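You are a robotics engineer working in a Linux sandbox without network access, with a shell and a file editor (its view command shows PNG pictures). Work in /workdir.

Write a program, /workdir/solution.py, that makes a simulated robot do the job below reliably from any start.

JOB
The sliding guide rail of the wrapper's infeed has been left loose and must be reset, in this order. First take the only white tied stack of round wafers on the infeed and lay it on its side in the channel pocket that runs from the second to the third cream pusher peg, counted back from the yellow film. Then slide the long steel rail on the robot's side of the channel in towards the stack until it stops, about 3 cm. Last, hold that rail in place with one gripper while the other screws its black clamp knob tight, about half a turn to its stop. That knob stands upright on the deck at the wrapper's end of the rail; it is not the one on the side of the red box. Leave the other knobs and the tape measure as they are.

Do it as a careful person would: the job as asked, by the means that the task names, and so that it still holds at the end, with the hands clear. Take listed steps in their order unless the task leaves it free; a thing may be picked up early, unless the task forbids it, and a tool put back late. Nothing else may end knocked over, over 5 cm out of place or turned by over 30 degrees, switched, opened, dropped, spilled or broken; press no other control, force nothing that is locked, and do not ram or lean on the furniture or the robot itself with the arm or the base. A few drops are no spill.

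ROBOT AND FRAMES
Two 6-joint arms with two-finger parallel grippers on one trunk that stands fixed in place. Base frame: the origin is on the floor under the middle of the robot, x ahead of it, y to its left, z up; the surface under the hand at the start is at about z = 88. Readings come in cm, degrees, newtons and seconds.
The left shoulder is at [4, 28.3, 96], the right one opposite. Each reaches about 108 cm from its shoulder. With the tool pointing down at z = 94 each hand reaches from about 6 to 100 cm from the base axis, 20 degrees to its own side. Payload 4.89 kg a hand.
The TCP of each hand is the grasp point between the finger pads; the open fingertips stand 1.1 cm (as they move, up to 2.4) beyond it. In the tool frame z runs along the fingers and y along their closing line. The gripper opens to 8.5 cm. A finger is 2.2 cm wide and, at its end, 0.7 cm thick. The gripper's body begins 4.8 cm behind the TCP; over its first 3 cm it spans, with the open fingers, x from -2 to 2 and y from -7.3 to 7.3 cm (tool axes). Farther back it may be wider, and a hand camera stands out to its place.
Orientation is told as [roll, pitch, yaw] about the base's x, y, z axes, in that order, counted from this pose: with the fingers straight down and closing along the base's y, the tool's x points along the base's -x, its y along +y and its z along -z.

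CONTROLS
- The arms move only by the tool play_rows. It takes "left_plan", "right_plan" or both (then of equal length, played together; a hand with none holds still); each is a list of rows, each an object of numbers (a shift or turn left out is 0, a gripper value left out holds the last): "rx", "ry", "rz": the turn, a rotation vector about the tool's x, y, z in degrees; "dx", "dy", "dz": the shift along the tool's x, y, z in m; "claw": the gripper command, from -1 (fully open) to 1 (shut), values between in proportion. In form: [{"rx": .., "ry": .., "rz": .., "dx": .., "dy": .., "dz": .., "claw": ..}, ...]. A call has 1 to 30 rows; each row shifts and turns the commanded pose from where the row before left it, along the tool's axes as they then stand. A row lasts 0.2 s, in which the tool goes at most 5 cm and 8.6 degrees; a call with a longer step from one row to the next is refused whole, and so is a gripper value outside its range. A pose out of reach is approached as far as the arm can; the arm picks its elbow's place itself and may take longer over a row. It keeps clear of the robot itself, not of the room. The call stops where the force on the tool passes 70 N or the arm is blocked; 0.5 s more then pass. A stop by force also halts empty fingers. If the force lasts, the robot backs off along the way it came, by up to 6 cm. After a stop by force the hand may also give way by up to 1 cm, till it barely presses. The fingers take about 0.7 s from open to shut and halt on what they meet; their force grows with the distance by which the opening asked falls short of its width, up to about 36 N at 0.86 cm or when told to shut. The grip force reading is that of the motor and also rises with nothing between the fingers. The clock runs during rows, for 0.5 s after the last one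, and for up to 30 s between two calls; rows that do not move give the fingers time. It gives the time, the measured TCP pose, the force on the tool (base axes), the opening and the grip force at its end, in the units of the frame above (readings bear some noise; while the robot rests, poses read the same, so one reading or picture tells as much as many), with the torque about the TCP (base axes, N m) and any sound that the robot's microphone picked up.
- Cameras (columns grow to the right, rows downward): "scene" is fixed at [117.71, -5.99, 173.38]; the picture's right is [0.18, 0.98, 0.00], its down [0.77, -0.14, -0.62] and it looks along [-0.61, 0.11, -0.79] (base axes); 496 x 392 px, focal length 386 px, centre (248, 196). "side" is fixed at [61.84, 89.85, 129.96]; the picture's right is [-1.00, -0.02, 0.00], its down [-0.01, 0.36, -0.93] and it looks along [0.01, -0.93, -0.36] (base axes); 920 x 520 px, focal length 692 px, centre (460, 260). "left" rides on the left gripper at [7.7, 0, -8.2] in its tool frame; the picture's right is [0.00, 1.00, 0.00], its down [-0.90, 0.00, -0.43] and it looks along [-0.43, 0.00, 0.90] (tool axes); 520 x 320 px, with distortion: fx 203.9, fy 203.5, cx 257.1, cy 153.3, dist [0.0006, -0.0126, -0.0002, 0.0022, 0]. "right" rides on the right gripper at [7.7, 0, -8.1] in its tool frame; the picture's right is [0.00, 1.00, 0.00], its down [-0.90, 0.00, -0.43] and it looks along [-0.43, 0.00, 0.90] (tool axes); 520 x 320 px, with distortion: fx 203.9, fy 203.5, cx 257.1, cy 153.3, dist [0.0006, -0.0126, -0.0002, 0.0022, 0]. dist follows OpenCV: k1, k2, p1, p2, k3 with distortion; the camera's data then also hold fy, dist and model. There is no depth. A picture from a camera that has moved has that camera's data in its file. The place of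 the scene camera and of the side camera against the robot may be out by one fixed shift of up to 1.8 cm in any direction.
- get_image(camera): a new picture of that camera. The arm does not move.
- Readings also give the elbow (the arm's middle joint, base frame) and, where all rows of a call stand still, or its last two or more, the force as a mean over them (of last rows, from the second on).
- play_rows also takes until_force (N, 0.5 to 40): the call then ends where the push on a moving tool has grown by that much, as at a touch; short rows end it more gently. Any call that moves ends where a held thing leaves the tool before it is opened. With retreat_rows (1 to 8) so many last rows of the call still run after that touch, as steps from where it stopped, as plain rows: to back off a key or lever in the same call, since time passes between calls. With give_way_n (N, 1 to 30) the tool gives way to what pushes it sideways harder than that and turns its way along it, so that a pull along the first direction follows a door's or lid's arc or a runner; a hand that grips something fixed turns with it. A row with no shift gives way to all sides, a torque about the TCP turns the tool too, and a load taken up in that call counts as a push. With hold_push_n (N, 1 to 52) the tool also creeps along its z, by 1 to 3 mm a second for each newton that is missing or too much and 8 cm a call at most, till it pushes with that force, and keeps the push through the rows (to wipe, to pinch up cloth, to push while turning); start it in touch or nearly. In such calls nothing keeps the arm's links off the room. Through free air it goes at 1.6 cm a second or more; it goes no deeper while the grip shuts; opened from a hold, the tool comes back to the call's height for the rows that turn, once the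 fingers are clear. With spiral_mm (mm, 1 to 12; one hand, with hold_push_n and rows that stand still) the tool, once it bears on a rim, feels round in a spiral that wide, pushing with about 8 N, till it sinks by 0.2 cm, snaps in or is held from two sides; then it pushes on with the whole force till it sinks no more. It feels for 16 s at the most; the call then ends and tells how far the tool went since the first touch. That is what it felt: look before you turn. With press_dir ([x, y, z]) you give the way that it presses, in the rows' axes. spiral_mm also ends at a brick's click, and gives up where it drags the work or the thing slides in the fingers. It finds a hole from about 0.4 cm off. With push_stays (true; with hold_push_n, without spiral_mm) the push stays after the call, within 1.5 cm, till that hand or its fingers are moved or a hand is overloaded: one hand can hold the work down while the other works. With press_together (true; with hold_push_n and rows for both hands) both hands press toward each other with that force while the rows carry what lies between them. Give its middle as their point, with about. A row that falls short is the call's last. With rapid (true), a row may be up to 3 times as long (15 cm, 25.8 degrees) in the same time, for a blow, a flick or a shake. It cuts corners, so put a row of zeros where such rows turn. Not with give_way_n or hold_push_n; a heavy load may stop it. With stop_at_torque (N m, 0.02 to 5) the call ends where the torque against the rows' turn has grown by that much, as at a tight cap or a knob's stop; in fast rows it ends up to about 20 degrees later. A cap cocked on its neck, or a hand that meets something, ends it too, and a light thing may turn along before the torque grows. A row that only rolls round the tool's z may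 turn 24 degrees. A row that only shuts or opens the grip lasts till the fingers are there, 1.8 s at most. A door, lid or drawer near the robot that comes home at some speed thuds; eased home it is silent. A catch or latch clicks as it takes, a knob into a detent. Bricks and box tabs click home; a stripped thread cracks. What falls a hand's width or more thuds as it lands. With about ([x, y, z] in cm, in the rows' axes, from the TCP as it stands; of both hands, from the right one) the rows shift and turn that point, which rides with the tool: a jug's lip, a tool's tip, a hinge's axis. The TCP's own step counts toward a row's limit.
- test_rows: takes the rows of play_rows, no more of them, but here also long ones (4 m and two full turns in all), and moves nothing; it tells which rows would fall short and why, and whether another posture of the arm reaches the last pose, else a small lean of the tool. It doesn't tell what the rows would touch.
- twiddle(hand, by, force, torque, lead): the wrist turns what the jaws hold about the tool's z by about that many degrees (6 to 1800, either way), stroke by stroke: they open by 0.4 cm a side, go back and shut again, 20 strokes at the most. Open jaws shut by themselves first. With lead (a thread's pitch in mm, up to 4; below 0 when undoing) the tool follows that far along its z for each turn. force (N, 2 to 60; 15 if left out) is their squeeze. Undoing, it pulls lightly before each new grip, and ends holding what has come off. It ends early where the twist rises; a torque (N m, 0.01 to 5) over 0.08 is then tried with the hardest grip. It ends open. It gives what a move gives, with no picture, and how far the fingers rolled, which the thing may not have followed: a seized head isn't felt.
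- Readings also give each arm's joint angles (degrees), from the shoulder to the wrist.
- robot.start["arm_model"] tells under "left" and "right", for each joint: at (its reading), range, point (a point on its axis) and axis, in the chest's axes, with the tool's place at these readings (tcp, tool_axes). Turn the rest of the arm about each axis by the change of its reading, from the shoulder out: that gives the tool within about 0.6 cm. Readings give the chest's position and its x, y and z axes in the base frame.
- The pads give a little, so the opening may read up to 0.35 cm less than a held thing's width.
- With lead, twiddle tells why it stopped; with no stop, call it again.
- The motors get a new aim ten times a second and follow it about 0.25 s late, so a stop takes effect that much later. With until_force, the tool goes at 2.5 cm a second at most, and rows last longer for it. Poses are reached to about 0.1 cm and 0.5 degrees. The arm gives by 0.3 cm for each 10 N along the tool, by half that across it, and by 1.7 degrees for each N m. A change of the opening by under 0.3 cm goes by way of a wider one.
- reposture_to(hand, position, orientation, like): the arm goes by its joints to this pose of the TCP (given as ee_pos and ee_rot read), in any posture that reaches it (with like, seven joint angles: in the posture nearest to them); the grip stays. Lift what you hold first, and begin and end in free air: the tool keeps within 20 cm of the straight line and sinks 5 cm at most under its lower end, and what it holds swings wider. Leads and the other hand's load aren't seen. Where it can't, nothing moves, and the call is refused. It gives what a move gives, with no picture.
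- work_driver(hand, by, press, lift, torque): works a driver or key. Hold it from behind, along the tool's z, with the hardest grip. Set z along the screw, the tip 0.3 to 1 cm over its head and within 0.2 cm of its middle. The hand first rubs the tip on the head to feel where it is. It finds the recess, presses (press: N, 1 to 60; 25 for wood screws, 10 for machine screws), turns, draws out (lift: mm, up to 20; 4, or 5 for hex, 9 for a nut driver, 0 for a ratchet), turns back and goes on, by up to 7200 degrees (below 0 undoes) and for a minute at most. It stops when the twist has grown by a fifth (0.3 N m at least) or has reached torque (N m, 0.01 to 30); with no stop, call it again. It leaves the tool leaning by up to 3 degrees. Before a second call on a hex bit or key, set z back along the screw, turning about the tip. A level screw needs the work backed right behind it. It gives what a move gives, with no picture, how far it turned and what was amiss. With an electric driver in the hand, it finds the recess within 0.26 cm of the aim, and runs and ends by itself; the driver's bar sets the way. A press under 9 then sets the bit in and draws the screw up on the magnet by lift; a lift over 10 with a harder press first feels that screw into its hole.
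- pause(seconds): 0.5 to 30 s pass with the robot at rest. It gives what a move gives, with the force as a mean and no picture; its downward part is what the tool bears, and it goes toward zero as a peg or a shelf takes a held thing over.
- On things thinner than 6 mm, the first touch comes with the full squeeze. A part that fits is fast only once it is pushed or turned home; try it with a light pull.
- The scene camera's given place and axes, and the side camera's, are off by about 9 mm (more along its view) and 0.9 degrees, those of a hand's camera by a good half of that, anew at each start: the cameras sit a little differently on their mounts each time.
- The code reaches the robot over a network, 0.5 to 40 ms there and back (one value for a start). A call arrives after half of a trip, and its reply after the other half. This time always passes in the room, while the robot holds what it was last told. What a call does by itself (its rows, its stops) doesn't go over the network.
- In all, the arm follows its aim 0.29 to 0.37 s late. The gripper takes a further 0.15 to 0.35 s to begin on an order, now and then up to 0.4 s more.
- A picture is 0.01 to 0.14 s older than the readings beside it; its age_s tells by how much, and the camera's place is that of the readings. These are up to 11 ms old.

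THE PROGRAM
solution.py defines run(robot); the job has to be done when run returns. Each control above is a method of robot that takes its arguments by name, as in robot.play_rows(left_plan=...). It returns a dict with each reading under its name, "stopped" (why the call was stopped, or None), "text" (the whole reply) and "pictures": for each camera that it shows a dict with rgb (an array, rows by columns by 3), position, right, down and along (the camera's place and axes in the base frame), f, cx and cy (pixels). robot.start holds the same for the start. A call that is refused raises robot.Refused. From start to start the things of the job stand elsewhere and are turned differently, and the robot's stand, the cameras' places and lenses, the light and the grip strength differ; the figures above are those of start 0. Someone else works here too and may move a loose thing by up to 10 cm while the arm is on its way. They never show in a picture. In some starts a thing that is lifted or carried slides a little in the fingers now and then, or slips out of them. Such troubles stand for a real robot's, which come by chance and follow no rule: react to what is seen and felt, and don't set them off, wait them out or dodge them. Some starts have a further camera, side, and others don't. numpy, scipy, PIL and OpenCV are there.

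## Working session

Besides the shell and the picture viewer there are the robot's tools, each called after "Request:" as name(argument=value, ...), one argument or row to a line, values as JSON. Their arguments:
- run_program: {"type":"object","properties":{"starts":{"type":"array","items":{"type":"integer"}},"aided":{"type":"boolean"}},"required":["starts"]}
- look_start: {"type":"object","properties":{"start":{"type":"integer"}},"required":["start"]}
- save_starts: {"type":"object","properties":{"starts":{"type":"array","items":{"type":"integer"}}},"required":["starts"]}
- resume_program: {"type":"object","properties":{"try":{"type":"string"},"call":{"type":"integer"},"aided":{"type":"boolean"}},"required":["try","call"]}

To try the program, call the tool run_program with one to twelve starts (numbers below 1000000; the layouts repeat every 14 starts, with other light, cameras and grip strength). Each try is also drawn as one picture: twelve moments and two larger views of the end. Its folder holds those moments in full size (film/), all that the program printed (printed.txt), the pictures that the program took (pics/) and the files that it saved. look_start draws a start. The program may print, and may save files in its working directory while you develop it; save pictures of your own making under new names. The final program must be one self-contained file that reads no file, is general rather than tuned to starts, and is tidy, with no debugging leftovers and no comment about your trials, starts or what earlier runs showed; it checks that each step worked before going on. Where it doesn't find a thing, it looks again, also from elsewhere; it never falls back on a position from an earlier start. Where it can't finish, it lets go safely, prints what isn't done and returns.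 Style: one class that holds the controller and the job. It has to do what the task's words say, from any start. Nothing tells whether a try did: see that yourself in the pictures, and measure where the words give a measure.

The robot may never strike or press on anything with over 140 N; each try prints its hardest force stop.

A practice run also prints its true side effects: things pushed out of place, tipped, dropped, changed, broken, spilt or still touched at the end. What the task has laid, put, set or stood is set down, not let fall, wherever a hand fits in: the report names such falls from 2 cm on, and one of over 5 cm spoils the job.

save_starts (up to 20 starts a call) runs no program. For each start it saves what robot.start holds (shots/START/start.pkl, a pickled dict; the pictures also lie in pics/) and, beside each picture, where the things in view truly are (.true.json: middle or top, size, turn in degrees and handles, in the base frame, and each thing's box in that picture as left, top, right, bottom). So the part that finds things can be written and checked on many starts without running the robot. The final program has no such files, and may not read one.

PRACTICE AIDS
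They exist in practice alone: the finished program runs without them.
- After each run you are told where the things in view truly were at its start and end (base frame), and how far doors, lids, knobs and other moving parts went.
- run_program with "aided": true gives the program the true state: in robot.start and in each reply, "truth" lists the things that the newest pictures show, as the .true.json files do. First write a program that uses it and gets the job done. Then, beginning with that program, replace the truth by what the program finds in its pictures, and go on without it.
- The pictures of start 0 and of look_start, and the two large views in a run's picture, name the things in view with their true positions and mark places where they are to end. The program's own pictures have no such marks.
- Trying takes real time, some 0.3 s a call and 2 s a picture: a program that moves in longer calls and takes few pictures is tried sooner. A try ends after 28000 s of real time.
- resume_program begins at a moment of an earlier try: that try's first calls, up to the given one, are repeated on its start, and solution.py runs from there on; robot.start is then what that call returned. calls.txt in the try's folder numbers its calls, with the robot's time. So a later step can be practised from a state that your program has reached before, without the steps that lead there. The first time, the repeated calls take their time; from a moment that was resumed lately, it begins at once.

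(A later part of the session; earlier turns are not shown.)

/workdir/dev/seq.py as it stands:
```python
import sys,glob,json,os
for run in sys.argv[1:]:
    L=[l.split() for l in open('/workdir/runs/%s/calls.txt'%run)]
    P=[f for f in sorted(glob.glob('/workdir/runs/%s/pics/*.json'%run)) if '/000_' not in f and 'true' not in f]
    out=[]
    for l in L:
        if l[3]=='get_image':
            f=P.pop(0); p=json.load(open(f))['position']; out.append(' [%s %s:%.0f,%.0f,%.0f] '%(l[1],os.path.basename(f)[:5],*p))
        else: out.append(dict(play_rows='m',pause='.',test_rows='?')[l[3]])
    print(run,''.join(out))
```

View /tmp/m035.png

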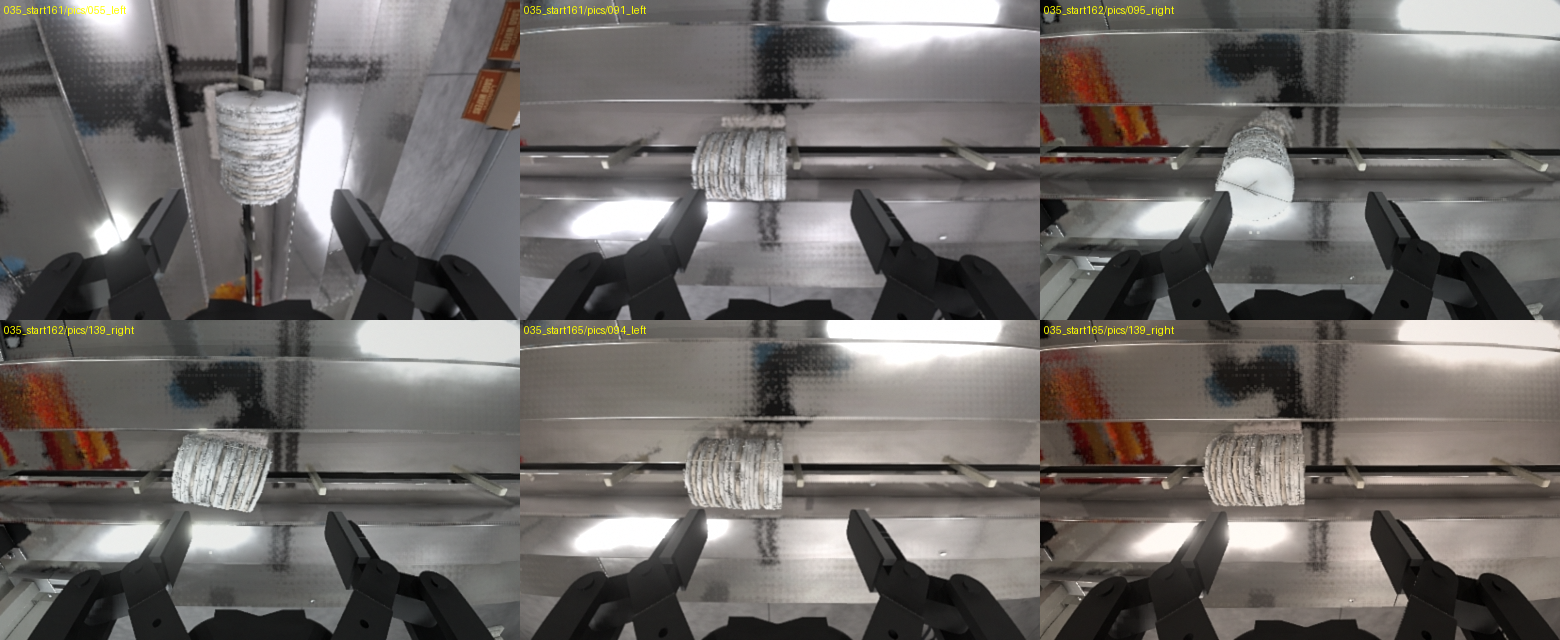

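```bash
cd /workdir && sed -n 84,104p runs/035_start165/calls.txt | cut -c1-220; echo; sed -n 48,68p runs/035_start160/calls.txt
```

```text
84 102.0 s pause
85 102.0 s get_image
86 104.5 s test_rows
87 104.5 s test_rows
88 106.9 s play_rows
89 108.1 s play_rows
90 110.4 s play_rows
91 111.4 s pause
92 113.4 s play_rows
93 115.3 s play_rows
94 115.3 s test_rows
95 116.9 s play_rows
96 118.1 s play_rows
97 123.5 s play_rows
98 124.5 s play_rows
99 125.6 s pause
100 127.4 s play_rows
101 129.2 s play_rows
102 130.1 s play_rows
103 131.1 s pause
104 131.9 s play_rows

48 52.7 s test_rows
49 52.8 s test_rows
50 53.7 s play_rows
51 54.8 s play_rows
52 57.2 s play_rows
53 58.2 s pause
54 60.1 s play_rows
55 62.2 s play_rows
56 62.2 s test_rows
57 63.9 s play_rows
58 65.3 s play_rows
59 71.0 s play_rows
60 72.3 s play_rows
61 75.3 s play_rows
62 76.4 s pause
63 77.7 s play_rows
64 79.6 s play_rows
65 81.2 s play_rows
66 82.3 s pause
67 83.4 s play_rows
68 88.0 s play_rows
```

Request:
run_program(
  starts=[172,173,174,175,176,177,178,179,180,181,182,183],
)

```text
start 172: the program ran to its end; ended at 255 s after 189 calls; force stops 0; side effects: none; picture: runs/036_start172/film.png
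truly, at the start (base frame, cm): fanned tied wafer stack middle [78.1, 24.0, 91.7], turned 9.0 degrees; head feed pocket top [80.0, -13.7, 88.0], turned -90.0 degrees; sliding guide rail middle [69.7, 36.2, 90.3], slid to 3.0 (shut 0.0, open 3.0); head clamp knob middle [62.8, -40.0, 90.6], turned to 170.0 degrees (shut 0.0, open 180.0); tape measure middle [47.0, 20.7, 91.3], turned -90.0 degrees; chain pusher middle [80.0, 18.5, 88.2], slid to -0.0 (shut -10.4, open 0.4); chain pusher middle [80.0, -24.5, 88.2], slid to -0.0 (shut -10.4, open 0.4); heater switch middle [45.0, -66.0, 94.1], turned to 60.0 degrees (shut 0.0, open 60.0); unwind roller middle [80.0, -65.0, 122.5], turned to -0.1 degrees (shut 0.0, open 360.0); chain pusher middle [80.0, -46.0, 88.2], slid to -0.0 (shut -10.4, open 0.4); start button middle [36.0, -65.0, 93.7], slid to -0.0 (shut 0.0, open 0.5)
truly, at the end (base frame, cm): fanned tied wafer stack middle [80.0, -13.9, 91.6], turned 90.0 degrees; head feed pocket top [80.0, -13.7, 88.0], turned -90.0 degrees; sliding guide rail middle [72.7, 36.2, 90.3], slid to -0.0 (shut 0.0, open 3.0); head clamp knob middle [62.8, -40.0, 90.6], turned to 0.0 degrees (shut 0.0, open 180.0); chain pusher middle [80.0, -24.5, 88.2], slid to -0.0 (shut -10.4, open 0.4); chain pusher middle [80.0, 40.0, 88.2], slid to -0.0 (shut -10.4, open 0.4); chain pusher middle [80.0, -46.0, 88.2], slid to -0.0 (shut -10.4, open 0.4); tape measure middle [47.0, 20.7, 91.3], turned -90.0 degrees; heater switch middle [45.0, -66.0, 94.1], turned to 60.0 degrees (shut 0.0, open 60.0); start button middle [36.0, -65.0, 93.7], slid to -0.0 (shut 0.0, open 0.5); former width knob middle [68.6, -65.0, 94.0], turned to 0.0 degrees (shut 0.0, open 270.0); former cheek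 middle [75.4, -64.3, 92.4], slid to 0.0 (shut 0.0, open 1.2); chain pusher middle [80.0, -3.0, 88.2], slid to -0.0 (shut -10.4, open 0.4)
truly, parts that move: sliding guide rail slides from 0 (shut) to 30 (open) mm: 30 at the start, -0 to 30 on the way, -0 at the end; head clamp knob turns from 0 (shut) to 180 (open) degrees: 170 at the start, -0 to 170 on the way, 0 at the end; chain pusher slides from -104 (shut) to 4 (open) mm: -0 at the start, -0 to -0 on the way, -0 at the end; heater switch turns from 0 (shut) to 60 (open) degrees: 60 at the start, 60 to 60 on the way, 60 at the end; unwind roller turns from 0 (shut) to 360 (open) degrees: -0.1 at the start, -0.1 to -0.1 on the way, -0.1 at the end; start button slides from 0 (shut) to 5 (open) mm: -0 at the start, -0 to -0 on the way, -0 at the end; chain carrier slides from -1008 (shut) to 1104 (open) mm: 0 at the start, 0 to 0 on the way, 0 at the end; former cheek slides from 0 (shut) to 12 (open) mm: 0 at the start, 0 to 0 on the way, 0 at the end
Done.

start 173: the program ran to its end; ended at 373 s after 261 calls; force stops 0; side effects: none; picture: runs/036_start173/film.png
truly, at the start (base frame, cm): fanned tied wafer stack middle [79.5, 19.4, 91.7], turned 0.0 degrees; head feed pocket top [80.0, -18.7, 88.0], turned -90.0 degrees; sliding guide rail middle [69.7, 31.3, 90.3], slid to 3.0 (shut 0.0, open 3.0); head clamp knob middle [62.8, -45.0, 90.6], turned to 170.0 degrees (shut 0.0, open 180.0); tape measure middle [47.0, 14.3, 91.3], turned -90.0 degrees
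truly, at the end (base frame, cm): fanned tied wafer stack middle [79.9, -18.8, 91.6], turned -90.0 degrees; head feed pocket top [80.0, -18.7, 88.0], turned -90.0 degrees; sliding guide rail middle [72.7, 31.3, 90.3], slid to 0.0 (shut 0.0, open 3.0); head clamp knob middle [62.8, -45.0, 90.6], turned to 0.0 degrees (shut 0.0, open 180.0); chain pusher middle [80.0, -29.4, 88.2], slid to -0.0 (shut -10.4, open 0.4); chain pusher middle [80.0, 56.6, 88.2], slid to -0.0 (shut -10.4, open 0.4); chain pusher middle [80.0, 35.1, 88.2], slid to -0.0 (shut -10.4, open 0.4); chain pusher middle [80.0, -50.9, 88.2], slid to -0.0 (shut -10.4, open 0.4); heater switch middle [45.1, -71.0, 94.1], turned to 60.0 degrees (shut 0.0, open 60.0); tape measure middle [47.0, 14.3, 91.3], turned -90.0 degrees; start button middle [36.0, -70.0, 93.7], slid to -0.0 (shut 0.0, open 0.5); former width knob middle [68.7, -70.0, 94.0], turned to 0.0 degrees (shut 0.0, open 270.0); former cheek middle [75.5, -69.3, 92.4], slid to 0.0 (shut 0.0, open 1.2); chain pusher middle [80.0, -7.9, 88.2], slid to -0.0 (shut -10.4, open 0.4)
truly, parts that move: sliding guide rail slides from 0 (shut) to 30 (open) mm: 30 at the start, -0 to 30 on the way, 0 at the end; head clamp knob turns from 0 (shut) to 180 (open) degrees: 170 at the start, -0 to 170 on the way, 0 at the end; chain pusher slides from -104 (shut) to 4 (open) mm: -0 at the start, -0 to -0 on the way, -0 at the end; former cheek slides from 0 (shut) to 12 (open) mm: 0 at the start, 0 to 0 on the way, 0 at the end; former width knob turns from 0 (shut) to 270 (open) degrees: 0 at the start, 0 to 0 on the way, 0 at the end; unwind roller turns from 0 (shut) to 360 (open) degrees: -0.1 at the start, -0.1 to -0.1 on the way, -0.1 at the end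; heater switch turns from 0 (shut) to 60 (open) degrees: 60 at the start, 60 to 60 on the way, 60 at the end; start button slides from 0 (shut) to 5 (open) mm: -0 at the start, -0 to -0 on the way, -0 at the end
Done.

start 174: the program ran to its end; ended at 215 s after 151 calls; force stops 0; side effects: none; picture: runs/036_start174/film.png
truly, at the start (base frame, cm): fanned tied wafer stack middle [80.0, 34.6, 91.6], turned -90.0 degrees; head feed pocket top [80.0, -13.7, 88.0], turned -90.0 degrees; sliding guide rail middle [69.7, 36.3, 90.3], slid to 3.0 (shut 0.0, open 3.0); head clamp knob middle [62.8, -40.0, 90.6], turned to 170.0 degrees (shut 0.0, open 180.0); tape measure middle [35.5, 30.1, 91.3], turned -93.0 degrees
truly, at the end (base frame, cm): fanned tied wafer stack middle [80.0, -13.7, 91.6], turned -90.0 degrees; head feed pocket top [80.0, -13.7, 88.0], turned -90.0 degrees; sliding guide rail middle [72.7, 36.3, 90.3], slid to 0.0 (shut 0.0, open 3.0); head clamp knob middle [62.8, -40.0, 90.6], turned to 0.0 degrees (shut 0.0, open 180.0); tape measure middle [35.5, 30.1, 91.3], turned -93.0 degrees; chain pusher middle [80.0, -24.5, 88.2], slid to -0.0 (shut -10.4, open 0.4); chain pusher middle [80.0, 61.5, 88.2], slid to -0.0 (shut -10.4, open 0.4); chain pusher middle [80.0, 40.0, 88.2], slid to -0.0 (shut -10.4, open 0.4); chain pusher middle [80.0, -46.0, 88.2], slid to -0.0 (shut -10.4, open 0.4); heater switch middle [45.1, -66.0, 94.1], turned to 60.0 degrees (shut 0.0, open 60.0); start button middle [36.0, -65.0, 93.7], slid to -0.0 (shut 0.0, open 0.5); former width knob middle [68.7, -65.0, 94.0], turned to 0.0 degrees (shut 0.0, open 270.0); chain carrier middle [80.5, -46.0, 79.4], slid to 0.0 (shut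 -175.0, open 36.3); former cheek middle [75.4, -64.3, 92.4], slid to 0.0 (shut 0.0, open 1.2)
truly, parts that move: sliding guide rail slides from 0 (shut) to 30 (open) mm: 30 at the start, -0 to 30 on the way, 0 at the end; head clamp knob turns from 0 (shut) to 180 (open) degrees: 170 at the start, -0 to 170 on the way, 0 at the end; chain pusher slides from -104 (shut) to 4 (open) mm: -0 at the start, -0 to -0 on the way, -0 at the end; chain carrier slides from -1320 (shut) to 793 (open) mm: 0 at the start, 0 to 0 on the way, 0 at the end; chain carrier slides from -1438 (shut) to 675 (open) mm: 0 at the start, 0 to 0 on the way, 0 at the end; chain carrier slides from -1104 (shut) to 1008 (open) mm: 0 at the start, 0 to 0 on the way, 0 at the end; chain carrier slides from -1223 (shut) to 890 (open) mm: 0 at the start, 0 to 0 on the way, 0 at the end; chain carrier slides from -1534 (shut) to 578 (open) mm: 0 at the start, 0 to 0 on the way, 0 at the end
Done.

start 175: the program ran to its end; ended at 216 s after 151 calls; force stops 0; side effects: none; picture: runs/036_start175/film.png
truly, at the start (base frame, cm): fanned tied wafer stack middle [75.0, 34.6, 91.6], turned -90.0 degrees; head feed pocket top [75.0, -13.7, 88.0], turned -90.0 degrees; sliding guide rail middle [64.7, 36.2, 90.3], slid to 3.0 (shut 0.0, open 3.0); head clamp knob middle [57.8, -40.0, 90.6], turned to 170.0 degrees (shut 0.0, open 180.0); tape measure middle [42.0, 24.3, 91.3], turned -90.0 degrees; chain pusher middle [75.0, -24.5, 88.2], slid to -0.0 (shut -10.4, open 0.4); chain pusher middle [75.0, 18.5, 88.2], slid to -0.0 (shut -10.4, open 0.4)
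truly, at the end (base frame, cm): fanned tied wafer stack middle [75.1, -13.9, 91.6], turned -90.0 degrees; head feed pocket top [75.0, -13.7, 88.0], turned -90.0 degrees; sliding guide rail middle [67.7, 36.2, 90.3], slid to -0.0 (shut 0.0, open 3.0); head clamp knob middle [57.8, -40.0, 90.6], turned to 0.0 degrees (shut 0.0, open 180.0); tape measure middle [42.0, 24.3, 91.3], turned -90.0 degrees; chain pusher middle [75.0, -24.5, 88.2], slid to -0.0 (shut -10.4, open 0.4); chain pusher middle [75.0, 61.5, 88.2], slid to -0.0 (shut -10.4, open 0.4); chain pusher middle [75.0, 40.0, 88.2], slid to -0.0 (shut -10.4, open 0.4); chain pusher middle [75.0, -46.0, 88.2], slid to -0.0 (shut -10.4, open 0.4); heater switch middle [40.0, -66.0, 94.1], turned to 60.0 degrees (shut 0.0, open 60.0); start button middle [31.0, -65.0, 93.7], slid to -0.0 (shut 0.0, open 0.5); former width knob middle [63.6, -65.0, 94.0], turned to 0.0 degrees (shut 0.0, open 270.0); former cheek middle [70.4, -64.3, 92.4], slid to 0.0 (shut 0.0, open 1.2); chain pusher middle [75.0, -3.0, 88.2], slid to -0.0 (shut -10.4, open 0.4)
truly, parts that move: sliding guide rail slides from 0 (shut) to 30 (open) mm: 30 at the start, 0 to 30 on the way, -0 at the end; head clamp knob turns from 0 (shut) to 180 (open) degrees: 170 at the start, -0 to 170 on the way, 0 at the end; chain pusher slides from -104 (shut) to 4 (open) mm: -0 at the start, -0 to -0 on the way, -0 at the end; chain carrier slides from -1008 (shut) to 1104 (open) mm: 0 at the start, 0 to 0 on the way, 0 at the end; chain carrier slides from -1320 (shut) to 793 (open) mm: 0 at the start, 0 to 0 on the way, 0 at the end; chain carrier slides from -1438 (shut) to 675 (open) mm: 0 at the start, 0 to 0 on the way, 0 at the end; chain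 carrier slides from -1223 (shut) to 890 (open) mm: 0 at the start, 0 to 0 on the way, 0 at the end; chain carrier slides from -1534 (shut) to 578 (open) mm: 0 at the start, 0 to 0 on the way, 0 at the end
Done.

start 176: the program ran to its end; ended at 214 s after 151 calls; force stops 0; side effects: none; picture: runs/036_start176/film.png
truly, at the start (base frame, cm): fanned tied wafer stack middle [79.1, 33.6, 91.7], turned -71.0 degrees; head feed pocket top [80.0, -8.7, 88.0], turned -90.0 degrees; sliding guide rail middle [69.7, 41.2, 90.3], slid to 3.0 (shut 0.0, open 3.0); head clamp knob middle [62.8, -35.0, 90.6], turned to 170.0 degrees (shut 0.0, open 180.0); tape measure middle [41.5, 35.0, 91.3], turned -90.0 degrees; chain pusher middle [80.0, -19.5, 88.2], slid to -0.0 (shut -10.4, open 0.4); heater switch middle [45.0, -61.0, 94.1], turned to 60.0 degrees (shut 0.0, open 60.0); start button middle [36.0, -60.0, 93.7], slid to -0.0 (shut 0.0, open 0.5); chain pusher middle [80.0, -41.0, 88.2], slid to -0.0 (shut -10.4, open 0.4)
truly, at the end (base frame, cm): fanned tied wafer stack middle [80.0, -8.7, 91.6], turned -90.0 degrees; head feed pocket top [80.0, -8.7, 88.0], turned -90.0 degrees; sliding guide rail middle [72.7, 41.2, 90.3], slid to 0.0 (shut 0.0, open 3.0); head clamp knob middle [62.8, -35.0, 90.6], turned to -0.0 degrees (shut 0.0, open 180.0); tape measure middle [41.5, 35.0, 91.3], turned -90.0 degrees; chain pusher middle [80.0, -19.5, 88.2], slid to -0.0 (shut -10.4, open 0.4); chain pusher middle [80.0, 66.5, 88.2], slid to -0.0 (shut -10.4, open 0.4); chain pusher middle [80.0, 45.0, 88.2], slid to -0.0 (shut -10.4, open 0.4); chain pusher middle [80.0, -41.0, 88.2], slid to -0.0 (shut -10.4, open 0.4); heater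 switch middle [45.0, -61.0, 94.1], turned to 60.0 degrees (shut 0.0, open 60.0); start button middle [36.0, -60.0, 93.7], slid to -0.0 (shut 0.0, open 0.5); former width knob middle [68.6, -60.0, 94.0], turned to 0.0 degrees (shut 0.0, open 270.0); former cheek middle [75.4, -59.3, 92.4], slid to 0.0 (shut 0.0, open 1.2); chain pusher middle [80.0, 2.0, 88.2], slid to -0.0 (shut -10.4, open 0.4)
truly, parts that move: sliding guide rail slides from 0 (shut) to 30 (open) mm: 30 at the start, 0 to 30 on the way, 0 at the end; head clamp knob turns from 0 (shut) to 180 (open) degrees: 170 at the start, -0 to 170 on the way, -0 at the end; chain pusher slides from -104 (shut) to 4 (open) mm: -0 at the start, -0 to -0 on the way, -0 at the end; heater switch turns from 0 (shut) to 60 (open) degrees: 60 at the start, 60 to 60 on the way, 60 at the end; start button slides from 0 (shut) to 5 (open) mm: -0 at the start, -0 to -0 on the way, -0 at the end; former cheek slides from 0 (shut) to 12 (open) mm: 0 at the start, 0 to 0 on the way, 0 at the end; former width knob turns from 0 (shut) to 270 (open) degrees: 0 at the start, 0 to 0 on the way, 0 at the end; unwind roller turns from 0 (shut) to 360 (open) degrees: -0.1 at the start, -0.1 to -0.1 on the way, -0.1 at the end
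Done.

start 177: the program ran to its end; ended at 215 s after 151 calls; force stops 0; side effects: none; picture: runs/036_start177/film.png
truly, at the start (base frame, cm): fanned tied wafer stack middle [78.7, 24.4, 91.7], turned -175.0 degrees; head feed pocket top [80.0, -13.7, 88.0], turned -90.0 degrees; sliding guide rail middle [69.7, 36.2, 90.3], slid to 3.0 (shut 0.0, open 3.0); head clamp knob middle [62.8, -40.0, 90.6], turned to 170.0 degrees (shut 0.0, open 180.0); tape measure middle [47.0, 24.8, 91.3], turned -90.0 degrees
truly, at the end (base frame, cm): fanned tied wafer stack middle [80.0, -13.9, 91.6], turned -90.0 degrees; head feed pocket top [80.0, -13.7, 88.0], turned -90.0 degrees; sliding guide rail middle [72.7, 36.2, 90.3], slid to 0.0 (shut 0.0, open 3.0); head clamp knob middle [62.8, -40.0, 90.6], turned to -0.0 degrees (shut 0.0, open 180.0); tape measure middle [47.0, 24.8, 91.3], turned -90.0 degrees; chain pusher middle [80.0, -24.5, 88.2], slid to -0.0 (shut -10.4, open 0.4); chain pusher middle [80.0, 61.5, 88.2], slid to -0.0 (shut -10.4, open 0.4); chain pusher middle [80.0, 40.0, 88.2], slid to -0.0 (shut -10.4, open 0.4); chain pusher middle [80.0, -46.0, 88.2], slid to -0.0 (shut -10.4, open 0.4); heater switch middle [45.0, -66.0, 94.1], turned to 60.0 degrees (shut 0.0, open 60.0); start button middle [36.0, -65.0, 93.7], slid to -0.0 (shut 0.0, open 0.5); former width knob middle [68.6, -65.0, 94.0], turned to 0.0 degrees (shut 0.0, open 270.0); chain carrier middle [80.4, -36.4, 79.4], slid to 0.0 (shut -165.3, open 46.0); chain carrier middle [80.4, -24.5, 79.4], slid to 0.0 (shut -153.4, open 57.8); chain carrier middle [80.4, -46.0, 79.4], slid to 0.0 (shut -175.0, open 36.3); former cheek middle [75.4, -64.3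, 92.4], slid to 0.0 (shut 0.0, open 1.2)
truly, parts that move: sliding guide rail slides from 0 (shut) to 30 (open) mm: 30 at the start, -0 to 30 on the way, 0 at the end; head clamp knob turns from 0 (shut) to 180 (open) degrees: 170 at the start, -0 to 170 on the way, -0 at the end; chain pusher slides from -104 (shut) to 4 (open) mm: -0 at the start, -0 to -0 on the way, -0 at the end; chain carrier slides from -1320 (shut) to 793 (open) mm: 0 at the start, 0 to 0 on the way, 0 at the end; chain carrier slides from -1008 (shut) to 1104 (open) mm: 0 at the start, 0 to 0 on the way, 0 at the end; chain carrier slides from -1438 (shut) to 675 (open) mm: 0 at the start, 0 to 0 on the way, 0 at the end; chain carrier slides from -1104 (shut) to 1008 (open) mm: 0 at the start, 0 to 0 on the way, 0 at the end; chain carrier slides from -1223 (shut) to 890 (open) mm: 0 at the start, 0 to 0 on the way, 0 at the end
Done.

start 178: the program ran to its end; ended at 257 s after 190 calls; force stops 0; side effects: none; picture: runs/036_start178/film.png
truly, at the start (base frame, cm): fanned tied wafer stack middle [78.5, 12.0, 91.7], turned 57.0 degrees; head feed pocket top [80.0, -13.7, 88.0], turned -90.0 degrees; sliding guide rail middle [69.7, 36.3, 90.3], slid to 3.0 (shut 0.0, open 3.0); head clamp knob middle [62.8, -40.0, 90.6], turned to 170.0 degrees (shut 0.0, open 180.0); tape measure middle [32.3, 29.7, 91.3], turned -90.0 degrees; chain pusher middle [80.0, -24.5, 88.2], slid to -0.0 (shut -10.4, open 0.4); chain pusher middle [80.0, -46.0, 88.2], slid to -0.0 (shut -10.4, open 0.4)
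truly, at the end (base frame, cm): fanned tied wafer stack middle [79.8, -14.0, 91.6], turned 91.0 degrees; head feed pocket top [80.0, -13.7, 88.0], turned -90.0 degrees; sliding guide rail middle [72.7, 36.3, 90.3], slid to 0.0 (shut 0.0, open 3.0); head clamp knob middle [62.8, -40.0, 90.6], turned to -0.0 degrees (shut 0.0, open 180.0); tape measure middle [32.3, 29.7, 91.3], turned -90.0 degrees; chain pusher middle [80.0, -24.5, 88.2], slid to -0.0 (shut -10.4, open 0.4); chain pusher middle [80.0, 61.5, 88.2], slid to -0.0 (shut -10.4, open 0.4); chain pusher middle [80.0, 40.0, 88.2], slid to -0.0 (shut -10.4, open 0.4); chain pusher middle [80.0, -46.0, 88.2], slid to -0.0 (shut -10.4, open 0.4); heater switch middle [45.0, -66.0, 94.1], turned to 60.0 degrees (shut 0.0, open 60.0); start button middle [36.0, -65.0, 93.7], slid to -0.0 (shut 0.0, open 0.5); former width knob middle [68.7, -65.0, 94.0], turned to 0.0 degrees (shut 0.0, open 270.0); former cheek middle [75.4, -64.3, 92.4], slid to 0.0 (shut 0.0, open 1.2); chain carrier middle [80.4, -14.8, 79.4], slid to 0.0 (shut -143.8, open 67.5); chain pusher middle [80.0, -3.0, 88.2], slid to -0.0 (shut -10.4, open 0.4)
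truly, parts that move: sliding guide rail slides from 0 (shut) to 30 (open) mm: 30 at the start, 0 to 30 on the way, 0 at the end; head clamp knob turns from 0 (shut) to 180 (open) degrees: 170 at the start, -0 to 170 on the way, -0 at the end; chain pusher slides from -104 (shut) to 4 (open) mm: -0 at the start, -0 to -0 on the way, -0 at the end; chain carrier slides from -1008 (shut) to 1104 (open) mm: 0 at the start, 0 to 0 on the way, 0 at the end; chain carrier slides from -1438 (shut) to 675 (open) mm: 0 at the start, 0 to 0 on the way, 0 at the end; chain pusher slides from -4 (shut) to 104 (open) mm: -0 at the start, -0 to -0 on the way, -0 at the end; chain carrier slides from -1104 (shut) to 1008 (open) mm: 0 at the start, 0 to 0 on the way, 0 at the end; former cheek slides from 0 (shut) to 12 (open) mm: 0 at the start, 0 to 0 on the way, 0 at the end
Done.

start 179: the program ran to its end; ended at 214 s after 151 calls; force stops 0; side effects: none; picture: runs/036_start179/film.png
truly, at the start (base frame, cm): fanned tied wafer stack middle [73.4, 33.7, 91.7], turned -99.0 degrees; head feed pocket top [75.0, -13.7, 88.0], turned -90.0 degrees; sliding guide rail middle [64.7, 36.2, 90.3], slid to 3.0 (shut 0.0, open 3.0); head clamp knob middle [57.8, -40.0, 90.6], turned to 170.0 degrees (shut 0.0, open 180.0); chain pusher middle [75.0, 18.5, 88.2], slid to -0.0 (shut -10.4, open 0.4); tape measure middle [42.0, 47.9, 91.3], turned -90.0 degrees; chain pusher middle [75.0, -3.0, 88.2], slid to -0.0 (shut -10.4, open 0.4); chain pusher middle [75.0, 40.0, 88.2], slid to -0.0 (shut -10.4, open 0.4)
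truly, at the end (base frame, cm): fanned tied wafer stack middle [74.9, -13.5, 91.6], turned -91.0 degrees; head feed pocket top [75.0, -13.7, 88.0], turned -90.0 degrees; sliding guide rail middle [67.7, 36.2, 90.3], slid to 0.0 (shut 0.0, open 3.0); head clamp knob middle [57.8, -40.0, 90.6], turned to 0.0 degrees (shut 0.0, open 180.0); tape measure middle [42.0, 47.9, 91.3], turned -90.0 degrees; chain pusher middle [75.0, -24.5, 88.2], slid to -0.0 (shut -10.4, open 0.4); chain pusher middle [75.0, 61.5, 88.2], slid to -0.0 (shut -10.4, open 0.4); chain pusher middle [75.0, 40.0, 88.2], slid to -0.0 (shut -10.4, open 0.4); chain pusher middle [75.0, -46.0, 88.2], slid to -0.0 (shut -10.4, open 0.4); heater switch middle [40.0, -66.0, 94.1], turned to 60.0 degrees (shut 0.0, open 60.0); start button middle [31.0, -65.0, 93.7], slid to -0.0 (shut 0.0, open 0.5); former width knob middle [63.6, -65.0, 94.0], turned to 0.0 degrees (shut 0.0, open 270.0); chain carrier middle [75.4, -36.4, 79.4], slid to 0.0 (shut -165.3, open 46.0); chain carrier middle [75.4, -24.5, 79.4], slid to 0.0 (shut -153.4, open 57.8); chain pusher middle [75.0, -36.4, 78.2], slid to -0.0 (shut -0.4, open 10.4); chain carrier middle [75.4, -46.0, 79.4], slid to 0.0 (shut -175.0, open 36.3)
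truly, parts that move: sliding guide rail slides from 0 (shut) to 30 (open) mm: 30 at the start, -0 to 30 on the way, 0 at the end; head clamp knob turns from 0 (shut) to 180 (open) degrees: 170 at the start, -0 to 170 on the way, 0 at the end; chain pusher slides from -104 (shut) to 4 (open) mm: -0 at the start, -0 to -0 on the way, -0 at the end; chain carrier slides from -1320 (shut) to 793 (open) mm: 0 at the start, 0 to 0 on the way, 0 at the end; chain carrier slides from -1438 (shut) to 675 (open) mm: 0 at the start, 0 to 0 on the way, 0 at the end; chain pusher slides from -4 (shut) to 104 (open) mm: -0 at the start, -0 to -0 on the way, -0 at the end; chain carrier slides from -1223 (shut) to 890 (open) mm: 0 at the start, 0 to 0 on the way, 0 at the end; chain carrier slides from -1534 (shut) to 578 (open) mm: 0 at the start, 0 to 0 on the way, 0 at the end
Done.

start 180: the program ran to its end; ended at 321 s after 227 calls; force stops 0; side effects: none; picture: runs/036_start180/film.png
truly, at the start (base frame, cm): fanned tied wafer stack middle [73.2, 19.4, 91.7], turned 99.0 degrees; head feed pocket top [75.0, -18.7, 88.0], turned -90.0 degrees; sliding guide rail middle [64.7, 31.3, 90.3], slid to 3.0 (shut 0.0, open 3.0); head clamp knob middle [57.8, -45.0, 90.6], turned to 170.0 degrees (shut 0.0, open 180.0); tape measure middle [35.6, 24.4, 91.3], turned -94.0 degrees; chain pusher middle [75.0, -29.5, 88.2], slid to -0.0 (shut -10.4, open 0.4)
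truly, at the end (base frame, cm): fanned tied wafer stack middle [74.9, -18.6, 91.6], turned 90.0 degrees; head feed pocket top [75.0, -18.7, 88.0], turned -90.0 degrees; sliding guide rail middle [67.7, 31.3, 90.3], slid to 0.0 (shut 0.0, open 3.0); head clamp knob middle [57.8, -45.0, 90.6], turned to -0.0 degrees (shut 0.0, open 180.0); tape measure middle [35.6, 24.4, 91.3], turned -94.0 degrees; chain pusher middle [75.0, -29.5, 88.2], slid to -0.0 (shut -10.4, open 0.4); chain pusher middle [75.0, 35.0, 88.2], slid to -0.0 (shut -10.4, open 0.4); heater switch middle [40.0, -71.0, 94.1], turned to 60.0 degrees (shut 0.0, open 60.0); chain pusher middle [75.0, -51.0, 88.2], slid to -0.0 (shut -10.4, open 0.4); start button middle [31.0, -70.0, 93.7], slid to -0.0 (shut 0.0, open 0.5); former width knob middle [63.7, -70.0, 94.0], turned to 0.0 degrees (shut 0.0, open 270.0); former cheek middle [70.4, -69.3, 92.4], slid to 0.0 (shut 0.0, open 1.2); stop button middle [31.0, -78.0, 93.7], slid to -0.0 (shut 0.0, open 0.5)
truly, parts that move: sliding guide rail slides from 0 (shut) to 30 (open) mm: 30 at the start, -0 to 30 on the way, 0 at the end; head clamp knob turns from 0 (shut) to 180 (open) degrees: 170 at the start, -0 to 170 on the way, -0 at the end; chain pusher slides from -104 (shut) to 4 (open) mm: -0 at the start, -0 to -0 on the way, -0 at the end; chain carrier slides from -1223 (shut) to 890 (open) mm: 0 at the start, 0 to 0 on the way, 0 at the end; chain carrier slides from -1320 (shut) to 793 (open) mm: 0 at the start, 0 to 0 on the way, 0 at the end; chain carrier slides from -890 (shut) to 1223 (open) mm: 0 at the start, 0 to 0 on the way, 0 at the end; chain carrier slides from -1008 (shut) to 1104 (open) mm: 0 at the start, 0 to 0 on the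 way, 0 at the end; chain carrier slides from -1438 (shut) to 675 (open) mm: 0 at the start, 0 to 0 on the way, 0 at the end
Done.

start 181: the program ran to its end; ended at 216 s after 151 calls; force stops 0; side effects: none; picture: runs/036_start181/film.png
truly, at the start (base frame, cm): fanned tied wafer stack middle [75.0, 29.6, 91.6], turned -90.0 degrees; head feed pocket top [75.0, -18.7, 88.0], turned -90.0 degrees; sliding guide rail middle [64.7, 31.3, 90.3], slid to 3.0 (shut 0.0, open 3.0); head clamp knob middle [57.8, -45.0, 90.6], turned to 170.0 degrees (shut 0.0, open 180.0); tape measure middle [31.8, 24.5, 91.3], turned -92.0 degrees; chain pusher middle [75.0, 13.6, 88.2], slid to -0.0 (shut -10.4, open 0.4); chain pusher middle [75.0, -29.4, 88.2], slid to -0.0 (shut -10.4, open 0.4); chain pusher middle [75.0, 35.1, 88.2], slid to -0.0 (shut -10.4, open 0.4); chain pusher middle [75.0, -7.9, 88.2], slid to -0.0 (shut -10.4, open 0.4); chain pusher middle [75.0, -50.9, 88.2], slid to -0.0 (shut -10.4, open 0.4); chain carrier middle [75.5, -29.4, 79.4], slid to 0.0 (shut -153.4, open 57.8)
truly, at the end (base frame, cm): fanned tied wafer stack middle [75.1, -18.6, 91.6], turned -90.0 degrees; head feed pocket top [75.0, -18.7, 88.0], turned -90.0 degrees; sliding guide rail middle [67.7, 31.3, 90.3], slid to 0.0 (shut 0.0, open 3.0); head clamp knob middle [57.8, -45.0, 90.6], turned to 0.0 degrees (shut 0.0, open 180.0); tape measure middle [31.8, 24.5, 91.3], turned -92.0 degrees; chain pusher middle [75.0, -29.4, 88.2], slid to -0.0 (shut -10.4, open 0.4); chain pusher middle [75.0, 56.6, 88.2], slid to -0.0 (shut -10.4, open 0.4); chain pusher middle [75.0, 35.1, 88.2], slid to -0.0 (shut -10.4, open 0.4); chain pusher middle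 [75.0, -50.9, 88.2], slid to -0.0 (shut -10.4, open 0.4); heater switch middle [40.1, -71.0, 94.1], turned to 60.0 degrees (shut 0.0, open 60.0); start button middle [31.0, -70.0, 93.7], slid to -0.0 (shut 0.0, open 0.5); former width knob middle [63.7, -70.0, 94.0], turned to 0.0 degrees (shut 0.0, open 270.0); chain carrier middle [75.5, -41.3, 79.4], slid to 0.0 (shut -165.3, open 46.0); chain carrier middle [75.5, -29.4, 79.4], slid to 0.0 (shut -153.4, open 57.8); chain pusher middle [75.0, -41.3, 78.2], slid to -0.0 (shut -0.4, open 10.4); chain carrier middle [75.5, -50.9, 79.4], slid to 0.0 (shut -175.0, open 36.3)
truly, parts that move: sliding guide rail slides from 0 (shut) to 30 (open) mm: 30 at the start, -0 to 30 on the way, 0 at the end; head clamp knob turns from 0 (shut) to 180 (open) degrees: 170 at the start, -0 to 170 on the way, 0 at the end; chain pusher slides from -104 (shut) to 4 (open) mm: -0 at the start, -0 to -0 on the way, -0 at the end; chain carrier slides from -1534 (shut) to 578 (open) mm: 0 at the start, 0 to 0 on the way, 0 at the end; chain carrier slides from -1320 (shut) to 793 (open) mm: 0 at the start, 0 to 0 on the way, 0 at the end; chain carrier slides from -1223 (shut) to 890 (open) mm: 0 at the start, 0 to 0 on the way, 0 at the end; chain carrier slides from -1438 (shut) to 675 (open) mm: 0 at the start, 0 to 0 on the way, 0 at the end; chain pusher slides from -4 (shut) to 104 (open) mm: -0 at the start, -0 to -0 on the way, -0 at the end
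Done.

start 182: the program ran to its end; ended at 273 s after 195 calls; force stops 0; side effects: none; picture: runs/036_start182/film.png
truly, at the start (base frame, cm): fanned tied wafer stack middle [80.0, 39.6, 91.6], turned -90.0 degrees; head feed pocket top [80.0, -8.7, 88.0], turned -90.0 degrees; sliding guide rail middle [69.7, 41.2, 90.3], slid to 3.0 (shut 0.0, open 3.0); head clamp knob middle [62.8, -35.0, 90.6], turned to 170.0 degrees (shut 0.0, open 180.0); tape measure middle [47.0, 17.6, 91.3], turned -90.0 degrees; chain pusher middle [80.0, -19.5, 88.2], slid to -0.0 (shut -10.4, open 0.4)
truly, at the end (base frame, cm): fanned tied wafer stack middle [80.0, -8.7, 91.6], turned -90.0 degrees; sliding guide rail middle [72.7, 41.2, 90.3], slid to 0.0 (shut 0.0, open 3.0); head clamp knob middle [62.8, -35.0, 90.6], turned to -0.0 degrees (shut 0.0, open 180.0); chain pusher middle [80.0, -19.5, 88.2], slid to -0.0 (shut -10.4, open 0.4); chain pusher middle [80.0, 66.5, 88.2], slid to -0.0 (shut -10.4, open 0.4); chain pusher middle [80.0, 45.0, 88.2], slid to -0.0 (shut -10.4, open 0.4); chain pusher middle [80.0, -41.0, 88.2], slid to -0.0 (shut -10.4, open 0.4); heater switch middle [45.0, -61.0, 94.1], turned to 60.0 degrees (shut 0.0, open 60.0); start button middle [36.0, -60.0, 93.7], slid to -0.0 (shut 0.0, open 0.5); former width knob middle [68.6, -60.0, 94.0], turned to 0.0 degrees (shut 0.0, open 270.0); former cheek middle [75.4, -59.3, 92.4], slid to 0.0 (shut 0.0, open 1.2); tape measure middle [47.0, 17.6, 91.3], turned -90.0 degrees; chain pusher middle [80.0, 2.0, 88.2], slid to -0.0 (shut -10.4, open 0.4)
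truly, parts that move: sliding guide rail slides from 0 (shut) to 30 (open) mm: 30 at the start, -0 to 30 on the way, 0 at the end; head clamp knob turns from 0 (shut) to 180 (open) degrees: 170 at the start, -0 to 170 on the way, -0 at the end; chain pusher slides from -104 (shut) to 4 (open) mm: -0 at the start, -0 to -0 on the way, -0 at the end; chain carrier slides from -1438 (shut) to 675 (open) mm: 0 at the start, 0 to 0 on the way, 0 at the end; chain carrier slides from -1104 (shut) to 1008 (open) mm: 0 at the start, 0 to 0 on the way, 0 at the end; chain carrier slides from -1320 (shut) to 793 (open) mm: 0 at the start, 0 to 0 on the way, 0 at the end; chain carrier slides from -1223 (shut) to 890 (open) mm: 0 at the start, 0 to 0 on the way, 0 at the end; chain carrier slides from -1008 (shut) to 1104 (open) mm: 0 at the start, 0 to 0 on the way, 0 at the end
Done.

start 183: the program ran to its end; ended at 213 s after 151 calls; force stops 0; side effects: none; picture: runs/036_start183/film.png
truly, at the start (base frame, cm): fanned tied wafer stack middle [83.4, 36.8, 91.8], turned -134.0 degrees; head feed pocket top [85.0, -8.7, 88.0], turned -90.0 degrees; sliding guide rail middle [74.7, 41.2, 90.3], slid to 3.0 (shut 0.0, open 3.0); head clamp knob middle [67.8, -35.0, 90.6], turned to 170.0 degrees (shut 0.0, open 180.0); tape measure middle [69.6, 35.0, 91.4], turned -90.0 degrees
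truly, at the end (base frame, cm): fanned tied wafer stack middle [85.0, -8.6, 91.6], turned -90.0 degrees; head feed pocket top [85.0, -8.7, 88.0], turned -90.0 degrees; sliding guide rail middle [77.7, 41.2, 90.3], slid to 0.0 (shut 0.0, open 3.0); head clamp knob middle [67.8, -35.0, 90.6], turned to -0.0 degrees (shut 0.0, open 180.0); tape measure middle [70.0, 34.9, 91.3], turned -92.0 degrees; chain pusher middle [85.0, -19.5, 88.2], slid to -0.0 (shut -10.4, open 0.4); chain pusher middle [85.0, 45.0, 88.2], slid to -0.0 (shut -10.4, open 0.4); chain pusher middle [85.0, -41.0, 88.2], slid to -0.0 (shut -10.4, open 0.4); heater switch middle [50.0, -61.0, 94.1], turned to 60.0 degrees (shut 0.0, open 60.0); start button middle [41.0, -60.0, 93.7], slid to -0.0 (shut 0.0, open 0.5); former width knob middle [73.6, -60.0, 94.0], turned to 0.0 degrees (shut 0.0, open 270.0); former cheek middle [80.4, -59.3, 92.4], slid to 0.0 (shut 0.0, open 1.2)
truly, parts that move: sliding guide rail slides from 0 (shut) to 30 (open) mm: 30 at the start, -0 to 30 on the way, 0 at the end; head clamp knob turns from 0 (shut) to 180 (open) degrees: 170 at the start, -0 to 170 on the way, -0 at the end; chain pusher slides from -104 (shut) to 4 (open) mm: -0 at the start, -0 to -0 on the way, -0 at the end; former cheek slides from 0 (shut) to 12 (open) mm: 0 at the start, 0 to 0 on the way, 0 at the end; former width knob turns from 0 (shut) to 270 (open) degrees: 0 at the start, 0 to 0 on the way, 0 at the end; unwind roller turns from 0 (shut) to 360 (open) degrees: -0.1 at the start, -0.1 to -0.1 on the way, -0.1 at the end; heater switch turns from 0 (shut) to 60 (open) degrees: 60 at the start, 60 to 60 on the way, 60 at the end; start button slides from 0 (shut) to 5 (open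) mm: -0 at the start, -0 to -0 on the way, -0 at the end
Done.
```

```bash
cd /workdir && python dev/seq.py 036_start172 036_start173 036_start178 036_start180 036_start182 | sed -E 's/^(036_start[0-9]+).*032_r:[^]]*\]/\1/' | sed -E 's/mmmm\.mm\.m\.mmmm\.mmmmmm.*$/ RAIL+KNOB/' ; cmp solution.py main.py && echo same
```

```text
036_start172 mmm. [32.6 038_l:65,23,115] mmm. [38.4 044_l:69,20,111] m. [40.7 047_l:69,28,111] m??m. [47.9 054_l:69,28,108] ??mmm.mm?mmm.mmmm.mmmm. [86.0 084_r:65,-14,115] mmm. [92.0 090_r:69,-16,111] m. [94.9 094_r:69,-8,111] m??m. [104.5 101_r:74,-6,108] ??mmm.mm?mmmmm.mmm.mmmm. [136.9 131_r:65,-14,115] mmm. [142.4 137_r:69,-18,111] m. [144.5 140_r:69,-10,112]  RAIL+KNOB
036_start173 mmm. [34.0 038_l:65,18,115] mmm. [40.9 044_l:69,15,111] m. [43.0 047_l:69,23,111] m??m. [51.1 054_l:72,24,108] ??mmm.mm?mmm.mmmm.mmmm. [88.0 084_r:65,0,115] mmm. [99.5 091_l:69,0,111] m. [102.5 094_l:69,8,111] m??m. [111.5 102_l:71,8,108] ??mmm.mm?m.mmmm.mmmm. [141.6 128_l:65,2,115] mmm. [147.6 133_l:69,1,111] m. [149.8 137_l:69,8,111] m??m. [158.7 144_l:73,12,108] ??mmm.mm?m.mmmm.mmmm. [187.0 169_l:65,4,115] mmm. [192.5 174_l:69,0,111] m. [194.8 177_l:69,8,111] m??m. [204.1 184_l:74,12,108] ??mmm.mm?mmmmm.mmm.mmmm. [246.2 213_r:66,-20,115] mmm. [252.9 218_r:69,-23,111] m. [256.0 221_r:69,-15,111]  RAIL+KNOB
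036_start178 mmm. [32.7 038_l:65,13,115] mmm. [38.1 044_l:69,8,111] m. [40.4 047_l:69,16,111] m??m. [48.7 055_l:72,8,108] ??mmm.mm?mmmmm.mmm.mmmm. [86.7 086_r:65,-14,115] mmm. [92.3 092_r:69,-14,111] m. [94.6 096_r:69,-6,111] m??m. [103.3 103_r:72,-3,108] ??mmm.mm?mmmmm.mmm.mmmm. [137.2 132_r:65,-12,115] mmm. [142.6 138_r:69,-18,111] m. [144.9 141_r:69,-10,111]  RAIL+KNOB
036_start180 mmm. [30.4 038_l:60,20,115] mmm. [35.9 044_l:64,15,111] m. [38.0 047_l:64,23,111] m??m. [47.0 055_l:76,29,108] ??mmm.mm?mmm.mmmm.mmmm. [84.1 085_r:60,-6,115] mmm. [94.2 092_l:64,-2,111] m. [96.4 095_l:64,6,111] m??m. [105.7 103_l:69,10,108] ??mmm.mm?mmm.mmmm.mmmm. [139.1 131_r:61,-8,115] mmm. [148.8 137_l:64,-4,111] m. [150.9 140_l:64,4,111] m??m. [160.5 147_l:77,8,109] ??mmm.mm?mmmmm.mmm.mmmm. [199.8 176_r:61,-19,116] mmm. [205.2 182_r:65,-23,111] m. [207.4 185_r:65,-15,111]  RAIL+KNOB
036_start182 m. [3.9 003_l:50,32,124]  [3.9 004_r:50,-8,124] m. [7.3 008_l:64,32,124]  [7.4 009_r:64,-8,124] m. [12.8 013_r:53,-7,120] m. [15.1 016_r:62,-4,120] m. [19.6 020_l:65,39,115]  [19.6 021_r:65,-6,115] m. [23.4 024_l:65,19,115]  [23.4 025_r:65,-26,115] m. [28.7 029_l:68,45,115]  [28.7 030_r:69,-0,115] m. [32.4 033_l:68,25,115]  [32.4 034_r:69,-20,115] m. [36.4 038_r:58,-27,111] m. [39.5 041_r:58,-35,108] mmm. [45.5 047_l:65,38,115] mmm. [52.1 053_l:69,35,111] m. [54.4 057_l:69,43,111] m??m. [64.2 064_l:74,47,108] ??mmm.mm?m.mmmm.mmmm. [93.3 091_l:65,40,115] mmm. [99.4 097_l:69,36,111] m. [101.9 100_l:69,44,111] m??m. [111.8 108_l:74,48,108] ??mmm.mm?mmmmm.mmm.mmmm. [152.4 138_r:66,-10,115] mmm. [158.8 144_r:69,-13,111] m. [161.2 147_r:69,-5,111]  RAIL+KNOB
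same
```

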